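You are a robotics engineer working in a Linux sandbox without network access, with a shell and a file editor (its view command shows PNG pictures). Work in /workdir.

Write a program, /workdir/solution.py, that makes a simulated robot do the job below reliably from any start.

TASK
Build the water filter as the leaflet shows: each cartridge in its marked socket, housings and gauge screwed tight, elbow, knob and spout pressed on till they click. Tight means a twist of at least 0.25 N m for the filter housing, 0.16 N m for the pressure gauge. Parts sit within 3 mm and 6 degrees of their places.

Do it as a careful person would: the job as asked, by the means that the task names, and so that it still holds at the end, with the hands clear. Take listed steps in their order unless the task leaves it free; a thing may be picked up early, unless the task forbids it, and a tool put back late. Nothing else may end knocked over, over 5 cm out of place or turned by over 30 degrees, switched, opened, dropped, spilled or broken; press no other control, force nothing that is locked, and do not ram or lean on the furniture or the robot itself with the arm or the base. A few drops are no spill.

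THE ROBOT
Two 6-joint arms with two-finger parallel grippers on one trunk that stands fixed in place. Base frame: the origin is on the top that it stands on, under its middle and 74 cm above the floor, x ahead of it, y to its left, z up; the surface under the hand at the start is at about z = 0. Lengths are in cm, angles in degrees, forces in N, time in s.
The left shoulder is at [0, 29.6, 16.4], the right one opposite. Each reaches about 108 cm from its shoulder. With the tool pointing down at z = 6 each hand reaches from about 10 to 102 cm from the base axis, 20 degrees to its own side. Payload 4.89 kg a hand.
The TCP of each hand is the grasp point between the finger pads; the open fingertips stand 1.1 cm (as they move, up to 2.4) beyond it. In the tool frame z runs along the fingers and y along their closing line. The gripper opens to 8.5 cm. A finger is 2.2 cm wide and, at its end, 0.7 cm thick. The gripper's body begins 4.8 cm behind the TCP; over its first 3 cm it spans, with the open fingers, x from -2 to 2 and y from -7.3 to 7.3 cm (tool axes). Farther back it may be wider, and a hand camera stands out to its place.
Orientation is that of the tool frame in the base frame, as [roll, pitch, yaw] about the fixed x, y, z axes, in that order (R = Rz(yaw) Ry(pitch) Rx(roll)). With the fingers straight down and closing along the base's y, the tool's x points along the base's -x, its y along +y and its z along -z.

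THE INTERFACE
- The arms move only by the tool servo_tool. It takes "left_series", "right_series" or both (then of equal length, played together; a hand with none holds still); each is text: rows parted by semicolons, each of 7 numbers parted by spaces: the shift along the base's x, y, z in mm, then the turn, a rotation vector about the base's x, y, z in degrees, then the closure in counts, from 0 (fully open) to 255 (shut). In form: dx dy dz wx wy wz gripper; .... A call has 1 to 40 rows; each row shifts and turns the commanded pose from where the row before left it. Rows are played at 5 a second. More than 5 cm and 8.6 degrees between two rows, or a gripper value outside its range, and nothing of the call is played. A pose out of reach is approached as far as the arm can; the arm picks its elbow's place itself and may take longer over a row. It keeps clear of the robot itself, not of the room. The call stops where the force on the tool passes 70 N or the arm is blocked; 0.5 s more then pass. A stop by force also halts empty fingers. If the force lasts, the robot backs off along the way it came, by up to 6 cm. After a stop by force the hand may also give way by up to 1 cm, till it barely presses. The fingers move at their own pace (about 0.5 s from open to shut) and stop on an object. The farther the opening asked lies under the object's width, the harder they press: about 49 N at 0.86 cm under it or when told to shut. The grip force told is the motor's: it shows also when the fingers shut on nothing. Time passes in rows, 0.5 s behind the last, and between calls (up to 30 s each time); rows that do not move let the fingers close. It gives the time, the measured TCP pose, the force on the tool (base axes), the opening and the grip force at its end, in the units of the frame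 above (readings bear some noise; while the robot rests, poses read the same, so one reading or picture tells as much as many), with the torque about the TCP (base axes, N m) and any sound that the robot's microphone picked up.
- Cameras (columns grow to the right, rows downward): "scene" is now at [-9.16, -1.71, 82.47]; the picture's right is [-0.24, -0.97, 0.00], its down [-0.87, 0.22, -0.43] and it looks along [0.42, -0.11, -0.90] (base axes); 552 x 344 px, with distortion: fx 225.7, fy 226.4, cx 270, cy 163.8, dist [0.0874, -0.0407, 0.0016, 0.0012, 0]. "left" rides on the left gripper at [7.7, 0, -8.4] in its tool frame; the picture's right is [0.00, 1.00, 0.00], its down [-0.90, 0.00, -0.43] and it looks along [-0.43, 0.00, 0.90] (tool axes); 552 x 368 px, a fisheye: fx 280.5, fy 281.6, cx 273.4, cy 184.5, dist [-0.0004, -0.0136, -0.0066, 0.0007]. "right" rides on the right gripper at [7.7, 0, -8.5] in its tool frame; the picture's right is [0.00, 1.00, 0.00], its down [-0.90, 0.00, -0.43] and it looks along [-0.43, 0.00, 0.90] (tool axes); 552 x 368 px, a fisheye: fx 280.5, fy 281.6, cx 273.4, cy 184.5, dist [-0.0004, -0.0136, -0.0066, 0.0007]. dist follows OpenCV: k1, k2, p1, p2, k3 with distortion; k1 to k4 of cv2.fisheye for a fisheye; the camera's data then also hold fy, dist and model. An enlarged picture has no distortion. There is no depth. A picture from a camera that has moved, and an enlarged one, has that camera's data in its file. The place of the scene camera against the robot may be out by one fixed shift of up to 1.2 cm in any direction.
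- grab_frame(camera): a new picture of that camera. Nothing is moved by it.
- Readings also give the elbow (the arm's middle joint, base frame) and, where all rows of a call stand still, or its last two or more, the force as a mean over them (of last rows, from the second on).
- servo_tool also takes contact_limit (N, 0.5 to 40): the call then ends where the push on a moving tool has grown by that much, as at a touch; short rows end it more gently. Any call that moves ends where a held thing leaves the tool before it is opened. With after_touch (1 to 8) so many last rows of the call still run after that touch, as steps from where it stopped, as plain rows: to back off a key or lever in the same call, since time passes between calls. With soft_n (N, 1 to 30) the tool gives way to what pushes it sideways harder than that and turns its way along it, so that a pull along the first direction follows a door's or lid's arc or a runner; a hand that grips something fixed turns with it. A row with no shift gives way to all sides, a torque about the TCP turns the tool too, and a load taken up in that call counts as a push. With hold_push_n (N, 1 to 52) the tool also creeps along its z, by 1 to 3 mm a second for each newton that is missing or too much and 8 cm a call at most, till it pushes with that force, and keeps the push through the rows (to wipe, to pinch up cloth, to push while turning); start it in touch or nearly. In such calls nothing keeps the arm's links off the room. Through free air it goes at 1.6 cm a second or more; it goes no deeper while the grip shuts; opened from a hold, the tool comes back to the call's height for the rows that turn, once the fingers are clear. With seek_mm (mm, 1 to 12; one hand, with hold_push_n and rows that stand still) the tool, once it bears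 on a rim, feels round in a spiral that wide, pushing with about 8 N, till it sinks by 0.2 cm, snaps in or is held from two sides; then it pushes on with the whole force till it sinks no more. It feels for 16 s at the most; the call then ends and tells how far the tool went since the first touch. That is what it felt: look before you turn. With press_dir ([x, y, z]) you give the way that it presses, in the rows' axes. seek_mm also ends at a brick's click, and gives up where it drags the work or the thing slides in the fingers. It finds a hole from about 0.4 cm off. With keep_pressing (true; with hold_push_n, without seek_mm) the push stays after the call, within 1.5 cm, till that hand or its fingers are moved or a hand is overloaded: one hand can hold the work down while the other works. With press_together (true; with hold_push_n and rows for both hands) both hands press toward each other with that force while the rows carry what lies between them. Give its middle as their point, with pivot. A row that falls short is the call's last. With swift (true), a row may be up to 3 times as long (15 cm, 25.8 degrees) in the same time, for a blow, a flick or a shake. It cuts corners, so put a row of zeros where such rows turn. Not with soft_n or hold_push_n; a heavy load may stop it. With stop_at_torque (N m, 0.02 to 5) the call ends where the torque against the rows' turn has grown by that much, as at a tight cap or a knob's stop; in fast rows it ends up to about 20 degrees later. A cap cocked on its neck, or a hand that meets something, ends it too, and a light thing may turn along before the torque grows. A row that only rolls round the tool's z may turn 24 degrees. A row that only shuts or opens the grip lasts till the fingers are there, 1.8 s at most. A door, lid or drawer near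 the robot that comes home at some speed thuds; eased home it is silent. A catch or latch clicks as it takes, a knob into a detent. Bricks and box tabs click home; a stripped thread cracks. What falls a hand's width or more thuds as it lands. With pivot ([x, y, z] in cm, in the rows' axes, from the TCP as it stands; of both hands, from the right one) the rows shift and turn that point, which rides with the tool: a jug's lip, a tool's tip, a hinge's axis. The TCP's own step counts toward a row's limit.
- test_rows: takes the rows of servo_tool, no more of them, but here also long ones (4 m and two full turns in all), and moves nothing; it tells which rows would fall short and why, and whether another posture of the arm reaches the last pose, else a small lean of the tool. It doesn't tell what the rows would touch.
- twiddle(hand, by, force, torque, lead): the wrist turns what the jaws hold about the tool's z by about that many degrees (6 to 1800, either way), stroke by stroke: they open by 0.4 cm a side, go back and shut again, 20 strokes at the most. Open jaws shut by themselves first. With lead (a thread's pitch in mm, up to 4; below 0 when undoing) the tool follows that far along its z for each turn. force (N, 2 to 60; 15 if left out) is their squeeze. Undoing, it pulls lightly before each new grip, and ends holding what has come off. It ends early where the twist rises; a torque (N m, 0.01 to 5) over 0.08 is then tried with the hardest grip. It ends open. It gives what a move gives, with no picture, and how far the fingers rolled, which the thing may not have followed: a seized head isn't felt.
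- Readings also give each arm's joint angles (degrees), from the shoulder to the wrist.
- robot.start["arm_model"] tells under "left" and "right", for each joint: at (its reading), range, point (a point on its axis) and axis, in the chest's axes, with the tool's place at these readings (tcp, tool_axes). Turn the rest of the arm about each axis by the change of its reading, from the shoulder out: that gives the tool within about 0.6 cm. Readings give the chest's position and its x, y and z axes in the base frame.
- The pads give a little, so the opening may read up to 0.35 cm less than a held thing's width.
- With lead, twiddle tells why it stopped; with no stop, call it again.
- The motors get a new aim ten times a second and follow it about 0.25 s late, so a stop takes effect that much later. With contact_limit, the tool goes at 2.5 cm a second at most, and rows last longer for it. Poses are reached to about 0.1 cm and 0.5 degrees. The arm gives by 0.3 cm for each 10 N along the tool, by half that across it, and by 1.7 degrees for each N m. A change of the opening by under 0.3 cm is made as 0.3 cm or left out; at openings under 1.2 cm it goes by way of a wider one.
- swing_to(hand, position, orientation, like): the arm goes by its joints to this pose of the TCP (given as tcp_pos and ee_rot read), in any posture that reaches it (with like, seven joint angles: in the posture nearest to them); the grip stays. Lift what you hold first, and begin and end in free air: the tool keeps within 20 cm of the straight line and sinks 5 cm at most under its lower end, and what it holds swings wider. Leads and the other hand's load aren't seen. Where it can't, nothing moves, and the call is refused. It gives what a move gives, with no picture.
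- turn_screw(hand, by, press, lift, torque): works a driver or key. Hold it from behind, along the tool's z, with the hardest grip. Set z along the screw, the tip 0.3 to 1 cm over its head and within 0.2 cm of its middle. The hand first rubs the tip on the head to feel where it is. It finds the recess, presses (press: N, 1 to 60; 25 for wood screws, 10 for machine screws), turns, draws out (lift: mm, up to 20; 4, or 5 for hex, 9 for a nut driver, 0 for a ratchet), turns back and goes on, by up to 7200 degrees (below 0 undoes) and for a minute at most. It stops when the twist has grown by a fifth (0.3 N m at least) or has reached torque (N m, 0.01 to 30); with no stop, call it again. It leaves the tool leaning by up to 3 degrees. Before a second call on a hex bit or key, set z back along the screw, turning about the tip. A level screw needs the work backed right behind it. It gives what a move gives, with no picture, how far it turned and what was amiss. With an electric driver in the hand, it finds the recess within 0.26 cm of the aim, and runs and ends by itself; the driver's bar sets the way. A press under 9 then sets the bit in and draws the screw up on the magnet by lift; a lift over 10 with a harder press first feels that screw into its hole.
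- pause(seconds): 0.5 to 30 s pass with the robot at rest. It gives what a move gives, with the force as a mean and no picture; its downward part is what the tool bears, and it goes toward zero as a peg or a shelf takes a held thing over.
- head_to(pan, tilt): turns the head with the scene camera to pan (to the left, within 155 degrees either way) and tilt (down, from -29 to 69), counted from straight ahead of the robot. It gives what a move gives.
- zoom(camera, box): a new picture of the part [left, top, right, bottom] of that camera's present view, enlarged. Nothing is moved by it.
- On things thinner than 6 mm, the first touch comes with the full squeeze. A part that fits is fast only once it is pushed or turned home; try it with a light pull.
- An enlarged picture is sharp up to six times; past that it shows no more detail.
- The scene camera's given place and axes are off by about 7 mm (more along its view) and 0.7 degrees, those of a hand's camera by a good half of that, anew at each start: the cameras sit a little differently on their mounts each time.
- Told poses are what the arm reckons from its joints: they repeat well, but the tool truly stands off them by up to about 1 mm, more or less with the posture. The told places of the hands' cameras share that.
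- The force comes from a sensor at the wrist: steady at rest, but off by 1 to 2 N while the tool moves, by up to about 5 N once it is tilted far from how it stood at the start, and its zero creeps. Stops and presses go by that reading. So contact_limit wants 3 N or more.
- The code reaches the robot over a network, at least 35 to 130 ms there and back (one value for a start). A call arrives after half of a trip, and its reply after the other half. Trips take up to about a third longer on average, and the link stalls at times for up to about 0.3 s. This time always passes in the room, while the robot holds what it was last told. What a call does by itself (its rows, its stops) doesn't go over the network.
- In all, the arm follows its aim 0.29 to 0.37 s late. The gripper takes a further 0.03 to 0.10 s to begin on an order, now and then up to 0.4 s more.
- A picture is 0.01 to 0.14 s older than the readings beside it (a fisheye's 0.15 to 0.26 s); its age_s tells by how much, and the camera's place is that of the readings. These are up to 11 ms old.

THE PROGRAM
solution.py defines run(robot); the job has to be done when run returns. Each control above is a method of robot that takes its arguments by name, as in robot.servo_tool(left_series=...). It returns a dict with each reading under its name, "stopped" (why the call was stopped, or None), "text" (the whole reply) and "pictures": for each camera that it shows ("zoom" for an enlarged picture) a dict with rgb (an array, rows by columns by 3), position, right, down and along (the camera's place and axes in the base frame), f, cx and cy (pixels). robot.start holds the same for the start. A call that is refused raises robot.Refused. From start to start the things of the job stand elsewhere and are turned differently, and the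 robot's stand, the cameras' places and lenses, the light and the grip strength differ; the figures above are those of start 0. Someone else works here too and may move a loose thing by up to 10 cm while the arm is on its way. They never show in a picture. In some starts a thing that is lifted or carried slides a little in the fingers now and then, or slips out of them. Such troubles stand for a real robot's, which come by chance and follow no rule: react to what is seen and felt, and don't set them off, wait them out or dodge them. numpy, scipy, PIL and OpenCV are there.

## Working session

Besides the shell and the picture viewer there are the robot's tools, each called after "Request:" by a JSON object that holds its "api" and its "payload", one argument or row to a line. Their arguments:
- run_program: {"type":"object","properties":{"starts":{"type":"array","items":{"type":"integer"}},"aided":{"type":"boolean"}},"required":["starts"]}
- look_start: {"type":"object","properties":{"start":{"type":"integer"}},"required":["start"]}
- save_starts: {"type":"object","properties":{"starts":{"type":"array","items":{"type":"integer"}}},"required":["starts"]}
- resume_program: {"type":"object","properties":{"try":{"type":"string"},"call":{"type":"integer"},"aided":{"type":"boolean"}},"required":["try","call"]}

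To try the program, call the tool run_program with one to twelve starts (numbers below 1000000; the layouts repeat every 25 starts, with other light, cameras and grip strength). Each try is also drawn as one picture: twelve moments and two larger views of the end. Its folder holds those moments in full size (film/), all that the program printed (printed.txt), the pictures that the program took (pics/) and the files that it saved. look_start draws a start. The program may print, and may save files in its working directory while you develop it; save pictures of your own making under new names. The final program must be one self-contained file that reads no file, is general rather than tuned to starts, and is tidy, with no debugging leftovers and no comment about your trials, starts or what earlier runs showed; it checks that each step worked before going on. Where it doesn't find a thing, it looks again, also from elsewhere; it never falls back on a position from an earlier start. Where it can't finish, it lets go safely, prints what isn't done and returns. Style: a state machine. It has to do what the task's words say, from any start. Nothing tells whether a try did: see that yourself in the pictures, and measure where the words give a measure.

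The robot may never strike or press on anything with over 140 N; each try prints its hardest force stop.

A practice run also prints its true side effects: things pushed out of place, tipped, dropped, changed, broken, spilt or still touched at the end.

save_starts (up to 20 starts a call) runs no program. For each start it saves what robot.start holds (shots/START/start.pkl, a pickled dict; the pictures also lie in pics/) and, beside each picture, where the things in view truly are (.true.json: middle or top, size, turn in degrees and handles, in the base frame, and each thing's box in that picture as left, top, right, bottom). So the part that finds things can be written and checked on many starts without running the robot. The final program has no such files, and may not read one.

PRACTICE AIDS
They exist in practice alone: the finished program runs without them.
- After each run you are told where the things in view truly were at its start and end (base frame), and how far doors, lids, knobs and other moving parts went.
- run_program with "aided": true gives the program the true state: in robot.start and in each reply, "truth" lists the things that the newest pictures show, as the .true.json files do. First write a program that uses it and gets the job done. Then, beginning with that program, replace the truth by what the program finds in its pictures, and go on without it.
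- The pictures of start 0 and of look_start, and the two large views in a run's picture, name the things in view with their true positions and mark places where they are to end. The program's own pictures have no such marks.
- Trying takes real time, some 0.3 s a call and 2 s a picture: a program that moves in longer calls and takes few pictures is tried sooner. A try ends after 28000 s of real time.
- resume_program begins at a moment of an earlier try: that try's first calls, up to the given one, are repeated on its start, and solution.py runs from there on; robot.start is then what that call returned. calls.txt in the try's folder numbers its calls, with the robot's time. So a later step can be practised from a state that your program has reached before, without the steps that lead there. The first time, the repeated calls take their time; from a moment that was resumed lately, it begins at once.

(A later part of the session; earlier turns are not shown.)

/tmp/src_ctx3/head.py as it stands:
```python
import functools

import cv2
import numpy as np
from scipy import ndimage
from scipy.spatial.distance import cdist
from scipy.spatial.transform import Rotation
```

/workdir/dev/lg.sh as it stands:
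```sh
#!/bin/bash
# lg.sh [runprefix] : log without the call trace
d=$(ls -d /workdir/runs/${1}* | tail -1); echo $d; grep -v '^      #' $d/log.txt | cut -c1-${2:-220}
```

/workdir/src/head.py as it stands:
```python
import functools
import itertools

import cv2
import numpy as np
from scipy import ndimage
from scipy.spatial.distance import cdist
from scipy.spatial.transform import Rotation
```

```bash
cd /workdir; cat src/d_motion.py; sed -n 1,200p src/c_arms.py
```

```text
# ----------------------------------------------------------------------------
# Moving: the controls in terms of poses, and paths that keep clear of everything
# ----------------------------------------------------------------------------
OPEN = 8.5
TRAVEL_FLOOR = 9.5  # nothing of a travelling hand or its load comes within TRAVEL_ROOM of this height
TRAVEL_ROOM = 2.0
PARKS = np.array([[swing, -5.0, 90.0, 85.0, 90.0, 0.0] for swing in (-70, -115, -162)])
POLE = (np.array([[0, 0, 1], [-10, 0, 11], [0.9, 0, 11], [-9, 0, 83]], float),
        np.array([[0, 0, 7], [6, 0, 11], [-12.2, 0, 76.4], [-9, 0, 84]], float), np.array([5.5, 3.2, 2.2, 9.0]))
SELF_PAIRS = np.array([(i, j) for j, first in enumerate((5, 5, 5, 6, 9, 9, 10)) for i in range(first, 14)]).T
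ARMS_APART = np.full((14, 14), 3.0)
ARMS_APART[9:, 9:], ARMS_APART[10:, 10:] = 0.0, -99.0  # the grippers are kept apart by their finer model
SWINGS = np.arange(-170.0, 171.0)
JOINT_WEIGHTS = np.array([1, 1, 0.8, 0.5, 0.4, 0.25])


class Setback(Exception):
    """A step didn't come out as it should."""


class NoWay(Setback):
    """An arm can't get somewhere; nothing has gone wrong yet."""


def moved(poses, shifts):
    """Each of the poses with its shift; the arguments broadcast."""
    poses = poses + np.zeros(np.shape(shifts)[:-1] + (4, 4))
    poses[..., :3, 3] += shifts
    return poses


class Rig:
    """The robot with its latest readings, what it holds and what stands round it."""

    def __init__(self, robot):
        self.robot = robot
        self.readings = dict(robot.start)
        self.arms = {hand: Arm(hand, robot.start) for hand in HANDS}
        self.aims = {hand: self.tool(hand) for hand in HANDS}  # the commanded poses, from which rows count
        self.closure = {hand: 0 for hand in HANDS}
        self.load = {hand: None for hand in HANDS}  # the thing held and its pose in the tool frame
        self.things = []
        self.floor = TRAVEL_FLOOR
        self.clicks = 0
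        self.random = np.random.default_rng(1)

    # --- readings ---
    def note(self, reply):
        self.readings.update(reply)
        self.clicks += any(line.startswith("heard") and ("snap" in line or "click" in line) for line in reply["text"].splitlines())
        return reply

    def tool(self, hand):
        turn = Rotation.from_euler("xyz", self.readings[hand + "_ee_rot"], degrees=True)
        return pose(self.readings[hand + "_tcp_pos"], turn.as_matrix())

    def joints(self, hand):
        return np.delete(np.array(self.readings[hand + "_joint angles"], float), 2)

    def gap(self, hand):
        return self.readings[hand + "_finger_gap"]

    def force(self, hand):
        return np.array(self.readings[hand + "_force"], float)

    def torque(self, hand):
        return np.array(self.readings[hand + "_ft_torque"], float)

    # --- plain moves ---
    def hold(self, hand, thing):
        """Takes note that the thing, as it is now, is in the hand."""
        self.load[hand] = thing, inv(self.tool(hand)) @ thing.T

    def play(self, hand, poses, **options):
        """Runs through the poses; an opening among them is taken up on the way. Gives the last reply."""
        for first in range(0, len(poses), 40):
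            rows, last = [], self.aims[hand]
            for T in poses[first:first + 40]:
                if np.ndim(T) == 0:
                    self.closure[hand], T = int(np.clip(round(255 * (1 - T / OPEN)), 0, 255)), last
                shift, turn = difference(last, T)
                rows.append(" ".join(f"{value:.3f}" for value in (*shift * 10, *turn)) + f" {self.closure[hand]}")
                last = T
            reply = self.note(self.robot.servo_tool(**{hand + "_series": ";".join(rows)}, **options))
            shift, turn = difference(last, self.tool(hand))
            arrived = not reply["stopped"] and "hold_push_n" not in options and norm(shift) < 0.2 and norm(turn) < 0.8
            self.aims[hand] = shifted(last, shift / 2) if arrived else self.tool(hand)
            if self.load[hand]:
                thing, in_hand = self.load[hand]
                thing.T = self.tool(hand) @ in_hand
                if "left the tool" in (reply["stopped"] or ""):
                    self.load[hand] = None
                    raise Setback(f"the {thing.kind} slipped out of the {hand} hand")
            if reply["stopped"] or "out of reach" in reply["text"]:
                break
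        return reply

    def line(self, hand, goal, step=2.0, **options):
        """Moves straight to a pose, by so many cm a row."""
        shift, turn = difference(self.tool(hand), goal)
        count = int(max(norm(shift) / step, norm(turn) / 8)) + 1
        return self.play(hand, between(self.tool(hand), goal, count), **options)

    def stand(self, hand, count=1, **options):
        return self.play(hand, [self.aims[hand]] * count, **options)

    def jaws(self, hand, gap):
        return self.play(hand, [gap])

    def short_of(self, hand, goal):
        return norm(difference(self.tool(hand), goal)[0])

    def settle(self, hand, goal):
        """Works off what is left of the way to a pose in free air. The arm ignores tiny steps, so it hops there."""
        for _ in range(3):
            shift, turn = difference(self.tool(hand), goal)
            if norm(shift[:2]) < 0.05 and abs(shift[2]) < 0.15 and norm(turn) < 0.7:
                return
            self.play(hand, between(self.tool(hand), shifted(goal, 0.3 * EZ), int(max(norm(shift), norm(turn) / 6)) + 1) + [goal])
        if self.short_of(hand, goal) > 0.3:
            raise Setback(f"the {hand} hand can't get to where it is to be")

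    def feel(self, hand, goal, step=0.5, limit=5.0):
        """Moves straight to a pose, but stops at a touch. Tells whether there was one."""
        return bool(self.line(hand, goal, step, contact_limit=limit)["stopped"])

    def ease(self, hand, unloaded):
        """Takes the strain out of the arm, so that it doesn't spring when it lets go."""
        for _ in range(3):
            T, strain = self.aims[hand], self.force(hand) - unloaded
            if norm(strain) < 3.5:
                break
            give = 0.015 * (strain + T[:3, 2] * (strain @ T[:3, 2]))
            self.play(hand, [turned(shifted(T, give), self.torque(hand) * 1.2)])

    # --- room to move ---
    def balls(self, gap, load):
        balls = hand_balls(round(gap, 1))
        if load:
            skin = apply(load[1], load[0].shape.skin)
            balls = np.vstack([balls, np.column_stack([skin, np.full(len(skin), 0.1)])])
        return balls

    def standing(self, skip=()):
        """The things that are in no hand."""
        held = [load[0] for load in self.load.values() if load]
        return [thing for thing in self.things if thing not in skip and thing not in held]

    def room_for(self, points, radii, skip=(), floor=0.0):
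        """The least gap between sets of balls [m, n, 3] and the things or the table."""
        gaps = points[..., 2] - floor - radii
        radii = np.broadcast_to(radii, gaps.shape)
        for thing in self.standing(skip):
            near = np.linalg.norm(points - thing.centre, axis=-1) - radii < thing.shape.reach + 3
            if near.any():
                gaps[near] = np.minimum(gaps[near], thing.distance(points[near]) - radii[near])
        return gaps.min(-1)

    def swing(self, hand):
        """The range of the first joint over which the shoulder's housing meets none of the things."""
        arm, now = self.arms[hand], self.joints(hand)[0]
        gaps = np.full(len(SWINGS), 9.0)
        for thing in self.standing():
            gaps = np.minimum(gaps, arm.shoulder_gaps(SWINGS, thing))
        blocked = SWINGS[gaps < min(0.5, np.interp(now, SWINGS, gaps) - 0.1)]
        return max([-180, *blocked[blocked < now]]), min([180, *blocked[blocked > now]])

    def parks(self, hand):
        """Joints at which the arm is out of the way, from near to far."""
        parks = PARKS.copy()
        parks[:, 0] = np.maximum(parks[:, 0], self.swing(hand)[0] + 1)
        return parks

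    def aside(self, hand):
        """The joints of the other arm once it has made all the way it can."""
        return self.joints(OTHER[hand]) if self.load[OTHER[hand]] else self.parks(OTHER[hand])[-1]

    def arm_margin(self, hand, Q, other):
        """How much farther than needed the arm's links stay off the robot, the table and the things at joints Q [m, 6]."""
        arm, (low, high) = self.arms[hand], self.swing(hand)
        a, b, r = arm.links(Q)
        c, d, _ = self.arms[OTHER[hand]].links(other)
        i, j = SELF_PAIRS
        shares = np.linspace(0, 1, 7)[:, None, None, None]
        points = (a[:, 3:9] + shares * (b - a)[:, 3:9]).transpose(1, 0, 2, 3).reshape(len(Q), -1, 3)
        margins = [
            segment_gaps(a[:, i], b[:, i], a[:, j], b[:, j]) - r[i] - r[j] - 3.7,
            segment_gaps(a[:, 3:, None], b[:, 3:, None], POLE[0], POLE[1]) - r[3:, None] - POLE[2] - 2,
            segment_gaps(a[:, :, None], b[:, :, None], c[:, None], d[:, None]) - r[:, None] - r - ARMS_APART,
            self.room_for(points[:, 1:], np.tile(r[3:9], 7)[1:]) - 2,
            72 - b[..., 0] - np.maximum(b[..., 2] - 52, 0),  # a wall stands ahead, with a shelf high up
            np.minimum(105 - np.abs(b[..., 1]), 60 + b[..., 0]),
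        ]
        margin = np.min([margin.reshape(len(Q), -1).min(1) for margin in margins], 0)
        return np.where(arm.allows(Q) & (Q[:, 0] > low) & (Q[:, 0] < high), margin, -99.0)

    def room(self, hand, Q, gap=None, load="held", skip=(), floor=0.0, other=None, margin=0.0):
        """How far the hand with its load stays off everything at joints Q [m, 6]; -inf where the arm can't be.

        The other arm counts as it stands, or at the joints given. The arm's links are to keep the margin."""
        Q = np.atleast_2d(Q)
        other = np.broadcast_to(self.joints(OTHER[hand]) if other is None else other, Q.shape)
        load = self.load[hand] if isinstance(load, str) else load
        room = np.full(len(Q), -np.inf)
        good = np.flatnonzero(np.isfinite(Q + other).all(1))
        if len(good):
            good = good[self.arm_margin(hand, Q[good], other[good]) > np.broadcast_to(margin, len(Q))[good]]
        if len(good):
            mine = self.balls(self.gap(hand) if gap is None else gap, load)
            T = self.arms[hand].tool(Q[good])
            points = mine[:, :3] @ T[:, :3, :3].transpose(0, 2, 1) + T[:, None, :3, 3]
            room[good] = self.room_for(points, mine[:, 3], (*skip, load and load[0]), floor)
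            their_load = self.load[OTHER[hand]]
            theirs = self.balls(self.gap(OTHER[hand]), their_load if their_load and their_load[0] not in skip else None)
            for k, spots, their_tool in zip(good, points, self.arms[OTHER[hand]].tool(other[good])):
                if norm(spots.mean(0) - their_tool[:3, 3]) < 32:
                    gaps = cdist(spots, apply(their_tool, theirs[:, :3])) - mine[:, 3:] - theirs[:, 3]
                    room[k] = min(room[k], gaps.min())
        return room

    # --- free paths ---
    def joint_path(self, hand, goal):
        """Corners of a clear path in joint space from the present joints, or None."""
        start = self.joints(hand)
        ends = np.array([start, goal])
        pinch = min(self.arm_margin(hand, start[None], self.joints(OTHER[hand])[None])[0] - 0.3, 0)
        at_ends = self.room(hand, ends, margin=pinch)
        needed, floor = min(TRAVEL_ROOM, at_ends.clip(0.4).min() - 0.2), self.floor
        while floor > 0 and (self.room(hand, ends, floor=floor, margin=pinch) < np.minimum(needed, at_ends)).any():
            floor -= 1.0

        def free(a, b):
            """The share of the way from a to b that is clear."""
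            shares = np.linspace(0, 1, int(np.abs((b - a) * JOINT_WEIGHTS).max() / 1.5) + 2)[1:]
            Q = a + shares[:, None] * (b - a)
            gone = np.abs(Q - start).max(1)
            bad = (self.room(hand, Q, floor=max(floor, 0), margin=pinch * (gone < 25)) < needed) & (gone > 2.5)
            return 1.0 if not bad.any() else max(0.0, shares[bad.argmax()] - 2 * shares[0])

        def branch(tree, k):
            return [] if k is None else branch(tree, tree[k][1]) + [tree[k][0]]

        def grow(tree, toward, most):
            k = int(np.argmin([norm((q - toward) * JOINT_WEIGHTS) for q, _ in tree]))
            q = tree[k][0]
            toward = q + (toward - q) * min(1.0, most / (np.abs(toward - q).max() + 1e-9))
            share = free(q, toward)
            if share > 0.1:
                tree.append((q + share * (toward - q), k))
            return share

        if free(start, goal) == 1:
            return [start, goal]
        trees = [(start, None)], [(goal, None)]
        for attempt in range(200):
            mine, theirs = trees[::1 if attempt % 2 else -1]
            share = self.random.random()
            aim = start + share * (goal - start) + self.random.normal(size=6) * (12 + attempt / 5) - [0, 12, 15, 27, 0, 0]
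            if grow(mine, aim, 40) > 0.1 and grow(theirs, mine[-1][0], 999) == 1:
                path = branch(trees[0], len(trees[0]) - 1) + branch(trees[1], len(trees[1]) - 1)[::-1][1:]
                short = [path[0]]
                while len(path) > 1:
                    path = path[next(k for k in range(len(path) - 1, 0, -1) if k == 1 or free(path[0], path[k]) == 1):]
                    short.append(path[0])
                return short
        return None

    def path_poses(self, hand, corners):
        """Rows along a joint path, gentle at each corner."""
        poses = []
        for a, b in zip(corners, corners[1:]):
            T = self.arms[hand].tool(np.linspace(a, b, 61))
            steps = [max(norm(shift) / 4.2, norm(turn) / 7.5) for shift, turn in map(difference, T, T[1:])]
            length = np.concatenate([[0], np.cumsum(np.maximum(steps, np.abs(b - a).max() / 600))])
            count = int(length[-1]) + 1
            marks = np.append(np.linspace(0, length[-1], 2 * count + 1)[1::2], length[-1])
            poses += list(self.arms[hand].tool(a + np.interp(marks, length, np.linspace(0, 1, 61))[:, None] * (b - a)))
        return poses

    def make_way(self, hand, Q, farther=0, berth=0.0):
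        """Parks the other arm as far out as it takes for this one to stand at all the joints Q, or if within a berth."""
        other, Q = OTHER[hand], np.atleast_2d(Q)
        Q = Q[np.isfinite(Q).all(1)]
        if self.load[other] or not len(Q):
            return

        def ease_with(joints):
            joints = np.broadcast_to(joints, Q.shape)
            return np.minimum([self.arm_margin(hand, Q, joints), self.room(hand, Q, other=joints, margin=-99)], TRAVEL_ROOM)

        parks, now = self.parks(other), self.joints(other)
        (a, b, r), (c, d, _) = self.arms[hand].links(Q), self.arms[other].links(now)
        near = (segment_gaps(a[:, :, None], b[:, :, None], c[3:], d[3:]) - r[:, None] - r[3:]).min() < berth
        wanted = ease_with(parks[-1]) - 0.01
        if farther or (berth and near and np.abs(now - parks).max(1).min() > 1) or (ease_with(now) < wanted).any():
            self.travel(other, next(park for park in parks[farther:] if (ease_with(park) >= wanted).all()), polite=True)

    def travel(self, hand, goal, polite=False):
        """Takes the hand to a pose, or the arm to six joint angles, by a clear path."""
        target = goal if goal.ndim == 2 else self.arms[hand].tool(goal)
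        joints = self.arms[hand].solve(target)
        if not self.room(hand, joints, other=self.aside(hand))[0] > 0:
            raise NoWay(f"the {hand} hand has no room where it is to go")
        for attempt in range(3):
            if np.abs(joints - self.joints(hand)).max() < 0.3:
                return
            if not polite:
                self.make_way(hand, joints, attempt)
            corners = self.joint_path(hand, joints) if self.room(hand, joints)[0] > 0 else None
            if corners:
                reply = self.play(hand, self.path_poses(hand, corners)[:-1] + [target])
                if reply["stopped"]:
                    raise Setback(f"the {hand} hand was stopped on its way: {reply['stopped']}")
                if self.short_of(hand, target) < 0.5:
                    return
        raise NoWay(f"the {hand} arm finds no way")

    def lane(self, hand, T, away, other):
        """Poses on a straight line out from T, up to where the hand is free to travel."""
        poses = moved(T, np.arange(0, 24, 1.0)[:, None] * away)
        Q = self.arms[hand].solve(poses)
        room = self.room(hand, Q, floor=self.floor, other=other)
        possible = np.isfinite(room) & (np.abs(Q[:, 5] - Q[0, 5]) < 90)
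        count = int(np.cumprod(possible[1:]).sum()) + 1
        free = np.flatnonzero(room[:count] > TRAVEL_ROOM + 0.3)
        return poses[:free[0] + 1 if len(free) else count]

    def approach(self, hand, T, away):
        """Travels to the outer end of the lane that leads to a pose, with the other arm clear of all of it."""
        poses = self.lane(hand, T, away, self.aside(hand))
        self.make_way(hand, self.arms[hand].solve(poses), berth=8.0)
        self.travel(hand, poses[-1])

    def withdraw(self, hand, away, least=0.0):
        """Leaves by a straight line, till the hand is free to travel."""
        start = shifted(self.tool(hand), least * away)
        goal = self.lane(hand, start, away, self.aside(hand))[-1]
        try:
            self.make_way(hand, self.arms[hand].solve(np.array(between(self.tool(hand), goal, 4))))
        except NoWay:
            goal = self.lane(hand, start, away, None)[-1]
        self.line(hand, goal, 1.5)
# ----------------------------------------------------------------------------
# The arms: kinematics, bodies and free paths
# ----------------------------------------------------------------------------
HANDS = ("left", "right")
OTHER = {"left": "right", "right": "left"}
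JOINT_MARGIN = 2.5


class Arm:
    """One arm. Joints are arrays [..., 6]; the left arm is the mirror image of the right."""

    SHOULDER, UPPER, FORE, ELBOW_IN, WRIST_OUT, WRIST, TOOL = 13.8, 42.5, 39.2, 13.1, 12.7, 10.0, 24.2

    def __init__(self, hand, start):
        model = start["arm_model"][hand]
        chest = pose(start["chest position"], np.array(start["chest axes"]).T)
        self.mirror = np.array([1.0, 1.0 if hand == "right" else -1.0, 1.0])
        self.root = apply(chest, model["point"][0]) * self.mirror
        self.low, self.high = np.delete(np.array(model["range"], float), 2, axis=0).T

    def chain(self, q):
        """Points and directions along the arm, and the tool's pose."""
        a = np.radians(np.asarray(q, float))[..., None]
        out = np.cos(a[..., 0, :]) * EX + np.sin(a[..., 0, :]) * EY
        side = np.cross(EZ, out)
        fore_angle = a[..., 1, :] + a[..., 2, :]
        pitch = fore_angle - a[..., 3, :]
        upper = np.sin(a[..., 1, :]) * out + np.cos(a[..., 1, :]) * EZ
        fore = np.sin(fore_angle) * out + np.cos(fore_angle) * EZ
        link = np.cos(pitch) * out - np.sin(pitch) * EZ
        z = np.sin(a[..., 4, :]) * np.cross(side, link) + np.cos(a[..., 4, :]) * side
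        x = -np.cos(a[..., 5, :]) * link - np.sin(a[..., 5, :]) * np.cross(z, link)
        shoulder = self.root + self.SHOULDER * side
        elbow = shoulder + self.UPPER * upper
        wrist1 = elbow - self.ELBOW_IN * side + self.FORE * fore
        wrist2 = wrist1 + self.WRIST_OUT * side
        wrist3 = wrist2 + self.WRIST * link
        m = self.mirror
        T = np.zeros(z.shape[:-1] + (4, 4))
        T[..., :3, 0], T[..., :3, 2] = x * m, z * m
        T[..., :3, 1], T[..., :3, 3], T[..., 3, 3] = np.cross(z * m, x * m), (wrist3 + self.TOOL * z) * m, 1
        return T, [v * m for v in (shoulder, elbow, wrist1, wrist2, wrist3, side, upper, fore, link, z)]

    def tool(self, q):
        return self.chain(q)[0]

    def solve(self, T):
        """Joints for tool poses [..., 4, 4] with the elbow up, NaN where there are none."""
        T = np.asarray(T)
        x, z = T[..., :3, 0] * self.mirror, T[..., :3, 2] * self.mirror
        wrist3 = T[..., :3, 3] * self.mirror - self.TOOL * z - self.root
        offset = self.SHOULDER - self.ELBOW_IN + self.WRIST_OUT
        with np.errstate(invalid="ignore"):
            q1 = np.arctan2(wrist3[..., 1], wrist3[..., 0]) - np.arcsin(offset / np.hypot(wrist3[..., 0], wrist3[..., 1]))
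            out = np.cos(q1)[..., None] * EX + np.sin(q1)[..., None] * EY
            side = np.cross(EZ, out)
            q5 = np.arccos(np.clip((z * side).sum(-1), -1, 1))
            link = unit(np.cross(z, side))
            pitch = np.arctan2(-link[..., 2], (link * out).sum(-1))
            wrist2 = wrist3 - self.WRIST * link
            ahead, up = (wrist2 * out).sum(-1), wrist2[..., 2]
            q3 = np.arccos((ahead ** 2 + up ** 2 - self.UPPER ** 2 - self.FORE ** 2) / (2 * self.UPPER * self.FORE))
            q2 = np.arctan2(ahead, up) - np.arctan2(self.FORE * np.sin(q3), self.UPPER + self.FORE * np.cos(q3))
            q6 = np.arctan2(-(x * np.cross(z, link)).sum(-1), -(x * link).sum(-1))
            q = np.degrees(np.stack([q1, q2, q3, q2 + q3 - pitch, q5, q6], -1))
            middle = (self.low + self.high) / 2
            q = middle + wrap(q - middle)
            return np.where(self.allows(q)[..., None], q, np.nan)

    def allows(self, q):
        inside = ((q > self.low + JOINT_MARGIN) & (q < self.high - JOINT_MARGIN)).all(-1)
        a = np.radians(q)
        ahead = (self.UPPER * np.sin(a[..., 1]) + self.FORE * np.sin(a[..., 1] + a[..., 2])
                 + self.WRIST * np.cos(a[..., 1] + a[..., 2] - a[..., 3]))
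        return inside & (q[..., 4] > 15) & (q[..., 4] < 165) & (q[..., 2] > 15) & (ahead > 12)

    def shoulder_gaps(self, swings, thing):
        """How far the shoulder's housing, which sweeps low round the arm's foot, stays off a thing."""
        if norm((thing.centre * self.mirror - self.root)[:2]) > 23 + thing.shape.reach:
            return 9.0
        x, y, z = (apply(thing.T, thing.shape.skin) * self.mirror - self.root).T
        cos, sin = np.cos(np.radians(swings))[:, None], np.sin(np.radians(swings))[:, None]
        ahead, side = x * cos + y * sin, y * cos - x * sin
        return np.maximum(np.hypot(ahead, z) - 7.5, np.abs(side - 10.3) - 10.3).min(1)

    def links(self, q):
        """The arm as capsules from the foot out: both ends [..., n, 3] and the radii."""
        T, (shoulder, elbow, w1, w2, w3, side, upper, fore, link, z) = self.chain(q)
        root = self.root * self.mirror + 0 * shoulder
        inner = elbow - self.ELBOW_IN * side

        def held(*point):
            return T[..., :3, :3] @ np.array(point, float) + T[..., :3, 3]

        capsules = [
            (root - 16 * EZ, root - 10 * EZ, 7.0),
            (root - 10 * EZ, root + 2 * EZ, 6.0),
            (shoulder - 10 * side, shoulder + 2 * side, 6.0),
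            (shoulder, shoulder + 40 * upper, 5.0),
            (inner + 2 * side, inner + 14 * side, 5.5),
            (inner + fore, inner + 39 * fore, 3.8),
            (w1 - 2 * side, w1 + 12 * side, 4.0),
            (w2 - link, w2 + 11 * link, 4.0),
            (w3 - 2 * z, w3 + 6 * z, 4.0),
            (held(0, 0, -18), held(0, 0, -12), 4.0),
            (held(-3.8, 0, -10.3), held(8.0, 0, -10.1), 2.5),
            (held(0, -5.4, -8), held(0, 5.4, -8), 2.1),
            (held(0, -5.6, -4.5), held(0, 5.6, -4.5), 2.0),
            (held(0, -4.4, -0.3), held(0, 4.4, -0.3), 1.8),
        ]
        a, b, radius = zip(*capsules)
        return np.stack(a, -2), np.stack(b, -2), np.array(radius)


def segment_gaps(a0, a1, b0, b1):
    """Least distances between segments; the arguments broadcast."""
    u, v, w = a1 - a0, b1 - b0, a0 - b0
    uu, vv, uv, uw, vw = (u * u).sum(-1), (v * v).sum(-1), (u * v).sum(-1), (u * w).sum(-1), (v * w).sum(-1)
    s = np.clip((uv * vw - vv * uw) / (uu * vv - uv * uv + 1e-6), 0, 1)
    t = np.clip((uv * s + vw) / vv, 0, 1)
    s = np.clip((uv * t - uw) / uu, 0, 1)
    return np.linalg.norm(w + u * s[..., None] - v * t[..., None], axis=-1)


def fingertip(gap):
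    """How far the fingertips stand beyond the TCP."""
    return min(2.42, np.sqrt(32.66 - (gap / 2 - 0.5) ** 2) - 3.22)


@functools.lru_cache(maxsize=None)
def hand_balls(gap):
    """The gripper at an opening as balls (x, y, z, radius) in the tool frame."""
    tip, half = fingertip(gap), gap / 2
    knuckle = np.array([half + 2.55, tip - 5.1])
    driver = np.array([np.interp(gap, [0, 3.5, 8.5], [5.6, 6.2, 6.3]), np.interp(gap, [0, 3.5, 8.5], [-6.4, -7.3, -8.9])])
    pad = [(0, 0), (0.7, 0)] + [(y, z) for z in (0.6, 1.2, 2.0, 2.8, 3.7) for y in (0, 1.35)]
    finger = [(x, half + y, tip - z, 0) for x in (-1.1, -0.4, 0.4, 1.1) for y, z in pad]
    for a, b, width in (([half + 0.9, tip - 3.9], knuckle, 0.75), (knuckle, driver, 0.75),
                        ([half + 0.8, tip - 4.1], [1.3, -7.9], 1.35)):
        finger += [(x, y, z, 0.7) for y, z in np.linspace(a, b, 5) for x in (-width, 0, width)]
    finger = np.array(finger)
    body = [(x, y, -6.1, 1.3) for x in (-0.7, 0.7) for y in (-1.5, 0, 1.5)]
    body += [(0, y, z, 2.4) for y in (-2.5, 0, 2.5) for z in (-8.0, -10)]
    body += [(0, 0, z, 4.0) for z in (-12.5, -14.5, -16.5)]
    body += [(x, 0, z, 2.0) for x in (-4.2, 4.8, 7.3, 8.7) for z in (-9.6, -11)]
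    return np.vstack([finger, finger * [1, -1, 1, 1], body])


@functools.lru_cache(maxsize=None)
def hand_shape(gap):
    """The gripper at an opening as boxes that hide what is behind them."""
    tip, shape = fingertip(gap), Shape().box([0, 0, -8.5], [2.1, 6.6, 3.4], "black")
    for side in (1, -1):
        shape.box([0, side * (gap / 2 + 0.68), tip - 1.85], [1.12, 0.7, 1.9], "black")
        shape.box([0, side * (gap / 2 + 2.0), tip - 5.6], [1.6, 1.9, 2.0], "black")
    return shape.finish()
```

```bash
cd /workdir; export OMP_NUM_THREADS=1 OPENBLAS_NUM_THREADS=1; ls runs | tail -5; ls runs/028*/ | grep state; dev/lg.sh 028 | sed -n '/#665/,$p' | head -50; sed -n '/^def mont/,/^def table_colour/p' dev/load.py; cat src/b_z_parts.py
```

```text
024_start13
025_start13
026_start13
027_start13
028_start13
state_452_screw.pkl
state_487_inspect.pkl
state_491_locate.pkl
state_491_next_step.pkl
state_493_pick.pkl
state_505_pass_over.pkl
state_521_carry.pkl
state_523_aim.pkl
state_535_insert.pkl
state_543_screw.pkl
state_575_inspect.pkl
state_579_locate.pkl
state_579_next_step.pkl
state_582_pick.pkl
state_592_pass_over.pkl
state_607_carry.pkl
state_610_aim.pkl
state_618_insert.pkl
state_624_screw.pkl
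state_659_inspect.pkl
state_663_locate.pkl
state_663_next_step.pkl
state_665_pick.pkl
state_676_carry.pkl
state_678_aim.pkl
state_698_failed.pkl
state_698_recover.pkl
state_702_failed.pkl
state_702_pass_over.pkl
state_702_recover.pkl
state_703_failed.pkl
state_703_pass_over.pkl
state_703_recover.pkl
state_704_failed.pkl
state_704_recover.pkl
state_704_set_aside.pkl
state_706_failed.pkl
state_706_pass_over.pkl
state_706_recover.pkl
state_707_failed.pkl
state_707_pass_over.pkl
state_707_recover.pkl
state_708_failed.pkl
state_708_recover.pkl
state_708_set_aside.pkl
state_709_failed.pkl
state_709_finish.pkl
state_709_give_up.pkl
state_709_pass_over.pkl
state_709_set_aside.pkl
    follow #665 strainer 0.78 views 1 at [ 19.77 -12.34   1.3 ] moved [-0.01 -0.18 -0.26] [-1.7  4.4  0.1] err [ 0.07 -0.04 -0.  ]
PICK #665 t1391 cpu27 strainer
    pick #665 left top lean 0 on True
    follow #670 strainer 0.72 views 1 at [ 19.7 -12.2   1.3] moved [-0.07  0.12 -0.  ] [-0.8 -0.2 -0. ] err [-0.   0.1 -0. ]
    follow #670 strainer 0.82 views 2 at [ 19.72 -12.26   1.21] moved [ 0.02 -0.04 -0.09] [0.6 0.2 0. ] err [ 0.02  0.04 -0.09]
CARRY #676 t1419 cpu28 strainer
AIM #678 t1428 cpu29 strainer
    anchor #680 0.69 moved [-0.   -0.02  0.  ] [-0. -0. -0.] nudges ['[-0.02 -0.   -0.01]', '[ 0.    0.04 -0.04]'] err [-0.12  0.06 -0.09]
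    weigh_up #680 0.39 views 2 in-hand change [ 1.42 -0.19 -2.3 ] [ 1.1 13.5  0. ] foot [29.94  7.08 14.77] err [-1.15  0.12  2.13]
    anchor #686 0.68 moved [ 0.07  0.06 -0.  ] [-0.  -0.   0.6] nudges ['[-0.12 -0.01 -0.03]', '[-0.02  0.03  0.02]'] err [-0.06  0.12 -0.09]
    weigh_up #686 0.37 views 2 in-hand change [ 0.74 -0.04 -0.55] [ 2.3 23.3 -0.1] foot [30.48  7.01  5.88] err [-2.01  0.31  2.17]
    anchor #692 0.59 moved [-0.05 -0.03 -0.  ] [ 0.   0.  -0.5] nudges ['[ 0.01 -0.    0.01]', '[-0.    0.04  0.01]'] err [-0.1   0.09 -0.09]
    weigh_up #692 0.33 views 2 in-hand change [0.19 0.24 0.02] [-6.3 13.4  5.6] foot [31.19  7.05  5.35] err [-2.46  0.49  1.  ]
    anchor #695 0.55 moved [-0.01 -0.   -0.  ] [-0.  -0.  -0.1] nudges ['[ 0.02 -0.    0.02]', '[-0.01  0.05  0.02]'] err [-0.11  0.09 -0.09]
    weigh_up #695 0.31 views 2 in-hand change [-0.48  0.04  0.32] [ -0.3 -14.3   2.4] foot [31.86  6.76  5.66] err [-2.46  0.59  0.52]
    anchor #698 0.64 moved [-0.01 -0.01 -0.  ] [-0. -0. -0.] nudges ['[0.09 0.   0.01]', '[-0.02  0.03  0.01]'] err [-0.13  0.09 -0.09]
    weigh_up #698 0.32 views 2 in-hand change [-0.61 -0.15  0.43] [  4.4 -16.6  -0.6] foot [31.99  6.52  5.43] err [-1.85  0.49  1.08]
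  !! Setback("the strainer won't stay over its seat") [('aim', 1981)]
RECOVER #698 t1447 cpu34 strainer
    anchor #702 0.68 moved [ 0.05 -0.1   0.  ] [-0.   0.  -0.4] nudges ['[-0.   -0.01 -0.04]'] err [-0.08 -0.02 -0.09]
PASS_OVER #702 t1454 cpu34 strainer
  !! Setback("the hands can't meet to pass on the strainer") [('pass_over', 1890), ('meeting', 1484)]
RECOVER #702 t1454 cpu34 strainer
    anchor #703 0.67 moved [ 0. -0.  0.] [-0.  0.  0.] nudges ['[-0.   -0.   -0.03]'] err [-0.08 -0.02 -0.09]
PASS_OVER #703 t1454 cpu35 strainer
  !! Setback("the hands can't meet to pass on the strainer") [('pass_over', 1890), ('meeting', 1484)]
RECOVER #703 t1454 cpu35 strainer
    anchor #704 0.70 moved [ 0.01 -0.    0.  ] [-0.  0.  0.] nudges ['[-0.   -0.   -0.03]'] err [-0.07 -0.02 -0.09]
SET_ASIDE #704 t1454 cpu35 strainer
  !! Setback('there is no place to put down the strainer') [('set_aside', 1911), ('resting_place', 1500)]
RECOVER #704 t1454 cpu35 strainer
    anchor #706 0.64 moved [-0.03  0.01  0.  ] [-0.   0.  -0.1] nudges ['[-0.   -0.01 -0.04]'] err [-0.1  -0.01 -0.09]
PASS_OVER #706 t1457 cpu36 strainer
  !! Setback("the hands can't meet to pass on the strainer") [('pass_over', 1890), ('meeting', 1484)]
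RECOVER #706 t1457 cpu36 strainer
    anchor #707 0.66 moved [-0.  0.  0.] [-0.  0.  0.] nudges ['[-0.   -0.   -0.04]'] err [-0.1  -0.01 -0.09]
PASS_OVER #707 t1457 cpu36 strainer
  !! Setback("the hands can't meet to pass on the strainer") [('pass_over', 1890), ('meeting', 1484)]
RECOVER #707 t1457 cpu36 strainer
    anchor #708 0.68 moved [0. 0. 0.] [-0.  0. -0.] nudges ['[-0.   -0.   -0.04]'] err [-0.1  -0.01 -0.09]
SET_ASIDE #708 t1457 cpu37 strainer
  !! Setback('there is no place to put down the strainer') [('set_aside', 1911), ('resting_place', 1500)]
RECOVER #708 t1457 cpu37 strainer
    anchor #709 0.66 moved [-0.01  0.    0.  ] [-0.  0.  0.] nudges ['[-0.   -0.01 -0.04]'] err [-0.1  -0.01 -0.09]
PASS_OVER #709 t1457 cpu37 strainer
  !! Setback("the hands can't meet to pass on the strainer") [('pass_over', 1890), ('meeting', 1484)]
GIVE_UP #709 t1457 cpu37 strainer
SET_ASIDE #709 t1457 cpu37 strainer
  !! Setback('there is no place to put down the strainer') [('set_aside', 1911), ('resting_place', 1500)]
FINISH #709 t1457 cpu37 strainer
def mont(ims,cols,size=400,name='/tmp/m.png'):
    ims=[cv2.resize(i if i.ndim==3 else np.dstack([i]*3),(size,size),interpolation=cv2.INTER_AREA if size<552 else cv2.INTER_CUBIC)[...,::-1] for i in ims]
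    while len(ims)%cols: ims.append(ims[0]*0)
    cv2.imwrite(name,np.vstack([np.hstack(ims[i:i+cols]) for i in range(0,len(ims),cols)]))
def overlay(v,things,holder=None,crop=None):
    S=2; im=cv2.resize((255*(v.rgb/255.)**.8).astype(np.uint8),None,fx=S,fy=S,interpolation=cv2.INTER_CUBIC); us=[]
    for t in things:
        C=to_camera(v,holder)@t.T
        if apply(C,t.shape.centre)[2]<4: continue
        P,_,w=t.shape.edges(inv(C)[:3,3],200+20*t.shape.reach); X=apply(C,P); ok=v.shows(X)[2] if hasattr(v,'range') else np.ones(len(P),bool)
        for u,k,ww in zip((v.pixels(X)+.5)*S-.5,ok,w):
            if np.abs(u).max()<5000: cv2.circle(im,(int(round(u[0])),int(round(u[1]))),1,((255,0,0) if ww>.5 else (255,255,0)) if k else (0,255,255),-1)
        us.append(v.pixels(apply(C,t.shape.centre))*S); r=t.shape.reach*v.f/apply(C,t.shape.centre)[2]*S
    if crop: r=int(r*crop); im=cv2.getRectSubPix(im,(2*r,2*r),tuple(map(float,us[0])))
    return im
def table_colour(cams,views):


# ----------------------------------------------------------------------------
# The kit: every part has its origin at its foot, z along its axis, x to its side arm
# ----------------------------------------------------------------------------
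PLATE = 3.0
COLLARS = [(-8.4, 2.8), (0.0, 2.8), (8.4, 2.8)]
PORT_IN, PORT_BAR, PORT_TAP, PORT_OUT = (-10.8, -4.4), (-4.2, -4.4), (4.2, -4.4), (10.8, -4.4)


def turned_part(profile, material):
    return Shape().lathe([0, 0, 0], EZ, profile, material)


def base_shape():
    shape = Shape().box([0, 0, 1.45], [13.47, 6.97, 1.45], "white")
    shape.mark([-2.87, -1.0, PLATE], 0.53, "black").mark([5.55, -1.0, PLATE], 0.53, "green")
    for collar in COLLARS:
        shape.lathe([*collar, 0], EZ, [(2.34, PLATE), (2.34, 4.38), (2.26, 4.5), (2.05, 4.5), (2.05, 3.0),
                                       (0.5, 3.0), (0.5, 4.1), (0.4, 4.2), (0, 4.2)], "grey")
    shape.lathe([*PORT_IN, 0], EZ, [(1.1, PLATE), (1.1, 4.5), (0.82, 4.5), (0.66, 4.3, "hole"), (0.66, 3), (0, 3)], "grey")
    shape.lathe([*PORT_BAR, 0], EZ, [(0.5, 3.5), (0.5, 4.55), (0.4, 4.65), (0, 4.65)], "brass")
    shape.lathe([*PORT_TAP, 0], EZ, [(1.3, PLATE), (1.3, 3.7), (1.1, 3.9), (0.4, 3.9, "brass"), (0.4, 5), (0, 5)], "chrome")
    return shape.lathe([*PORT_OUT, 0], EZ, [(1.2, PLATE), (1.2, 3.7), (1, 3.9), (0.5, 3.9), (0.5, 5.3), (0, 5.3)], "chrome")


def cartridge_shape(body, caps):
    return turned_part([(0, 2, "hole"), (0.62, 2), (0.62, 0.15, caps), (0.78, 0), (1.8, 0), (1.8, 0.7), (1.75, 0.7, body),
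                        (1.75, 9.3, caps), (1.8, 9.3), (1.8, 9.87), (1.67, 10), (0.78, 10), (0.62, 9.85, "hole"), (0.62, 8), (0, 8)], caps)


def elbow_shape():
    shape = turned_part([(0, 1.2), (0.62, 1.2), (0.62, 0), (1.0, 0), (1.0, 0.22, "blue"), (1.0, 0.38, "white"),
                         (1.0, 2.7), (0.7, 3.0), (0, 3.0)], "white")
    return shape.lathe([0, 0, 2.1], EX, [(0.75, 0.6), (0.75, 2.3), (0.52, 2.3, "blue"), (0.52, 2.62), (0, 2.62)], "white")


def spout_shape():
    shape = turned_part([(0, 0), (0.9, 0), (0.9, 3.1), (0.43, 3.5)], "chrome")
    bend = [(2.25 - 2.25 * np.cos(a), 0, 7.2 + 2.25 * np.sin(a)) for a in np.radians(np.arange(0, 181, 22.5))]
    shape.tube([(0, 0, 3.5), *bend, (4.5, 0, 6.1)], 0.43, "chrome")
    return shape.lathe([4.5, 0, 0], EZ, [(0, 5.6), (0.5, 5.6), (0.5, 6.1), (0.43, 6.1)], "chrome")


def rest_shape():
    shape = Shape().box([0, 0, 0.25], [12.0, 3.4, 0.25], "wood")
    return shape.box([0, 1.35, 1.0], [12.0, 0.5, 0.5], "wood").box([0, -1.35, 1.0], [12.0, 0.5, 0.5], "wood")


def board_shape():
    shape = Shape().box([0, 0, 0.5], [14.0, 3.2, 0.5], "wood")
    for x, radius in ((-5.5, 0.5), (0, 0.4), (5.5, 0.35), (11, 0.45)):
        shape.lathe([x, 0, 1], EZ, [(radius, 0), (radius, 1.3), (0, 1.3)], "wood")
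    return shape.lathe([-11, 0, 1], EZ, [(1.1, 0), (1.1, 1.3), (0.7, 1.3, "hole"), (0.7, 0), (0, 0)], "wood")


def leaflet_shape():
    return Shape().box([0, 0, 0.15], [21, 9.6, 0.15], "white").box([0, -2.1, 13.4], [21, 0.1, 15], "paper", -30)


SHAPES = {kind: shape.finish() for kind, shape in {
    "base": base_shape(),
    "gasket": turned_part([(2.45, 0), (2.95, 0), (2.95, 0.5), (2.45, 0.5), (2.45, 0)], "red"),
    "sediment": cartridge_shape("white", "white"),
    "carbon": cartridge_shape("black", "slate"),
    "mineral": cartridge_shape("green", "white"),
    "housing": turned_part([(0, 9.9), (2.45, 9.9), (2.45, 8.2, "clear"), (2.45, 1.4, "blue"), (2.45, 0), (2.95, 0),
                            (2.95, 1.4), (2.75, 1.4, "clear"), (2.75, 8.2, "blue"), (2.87, 8.2), (2.87, 10.05),
                            (2.42, 10.55), (0, 10.7)], "blue"),
    "strainer": turned_part([(0, 0), (0.6, 0), (0.6, 0.25, "grey"), (0.6, 2.3, "white"), (0.6, 2.5), (0.5, 2.6), (0, 2.6)], "white"),
    "elbow": elbow_shape(),
    "gauge": turned_part([(0, 0), (0.88, 0), (0.88, 0.92, "chrome"), (1.65, 0.92), (1.9, 1.2), (1.9, 2.8), (1.72, 3.0, "white"),
                          (0, 3.0)], "brass"),
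    "knob": turned_part([(0, 0), (1.18, 0), (1.18, 1.5), (1.4, 1.5), (1.4, 2.5), (1.1, 2.8), (0, 2.8)], "blue"),
    "spout": spout_shape(),
    "rest": rest_shape(),
    "board": board_shape(),
    "leaflet": leaflet_shape(),
}.items()}


class Thing:
    """Something on the table or in a hand, at pose T."""

    def __init__(self, kind, T):
        self.kind, self.T, self.shape = kind, T, SHAPES[kind]

    @property
    def centre(self):
        return apply(self.T, self.shape.centre)

    def distance(self, points):
        return self.shape.distance(apply(inv(self.T), points))


FLATS = {"base": PLATE, "board": 1.0, "rest": 1.5}  # things that others may rest on, and how high
UPRIGHT, LYING, UPTURNED = np.eye(3), rot([90, 0, 0]), rot([180, 0, 0])
RESTS = {kind: [UPRIGHT, LYING, UPTURNED] for kind in SHAPES}  # the ways a thing can rest, the usual ones first
RESTS.update(gasket=[UPRIGHT], elbow=[rot([-90, 0, 0]) @ rot([0, 0, 6.5]), LYING @ rot([0, 0, -6.5]), UPRIGHT, UPTURNED],
             spout=[rot([94.3, 0, 0]) @ rot([0, 0, -3]), rot([-94.3, 0, 0]) @ rot([0, 0, 3])])
USUAL_RESTS = {"housing": 2}
FACING = {"leaflet": range(-120, -59, 4)}  # the leaflet stands behind the work and faces the robot
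```

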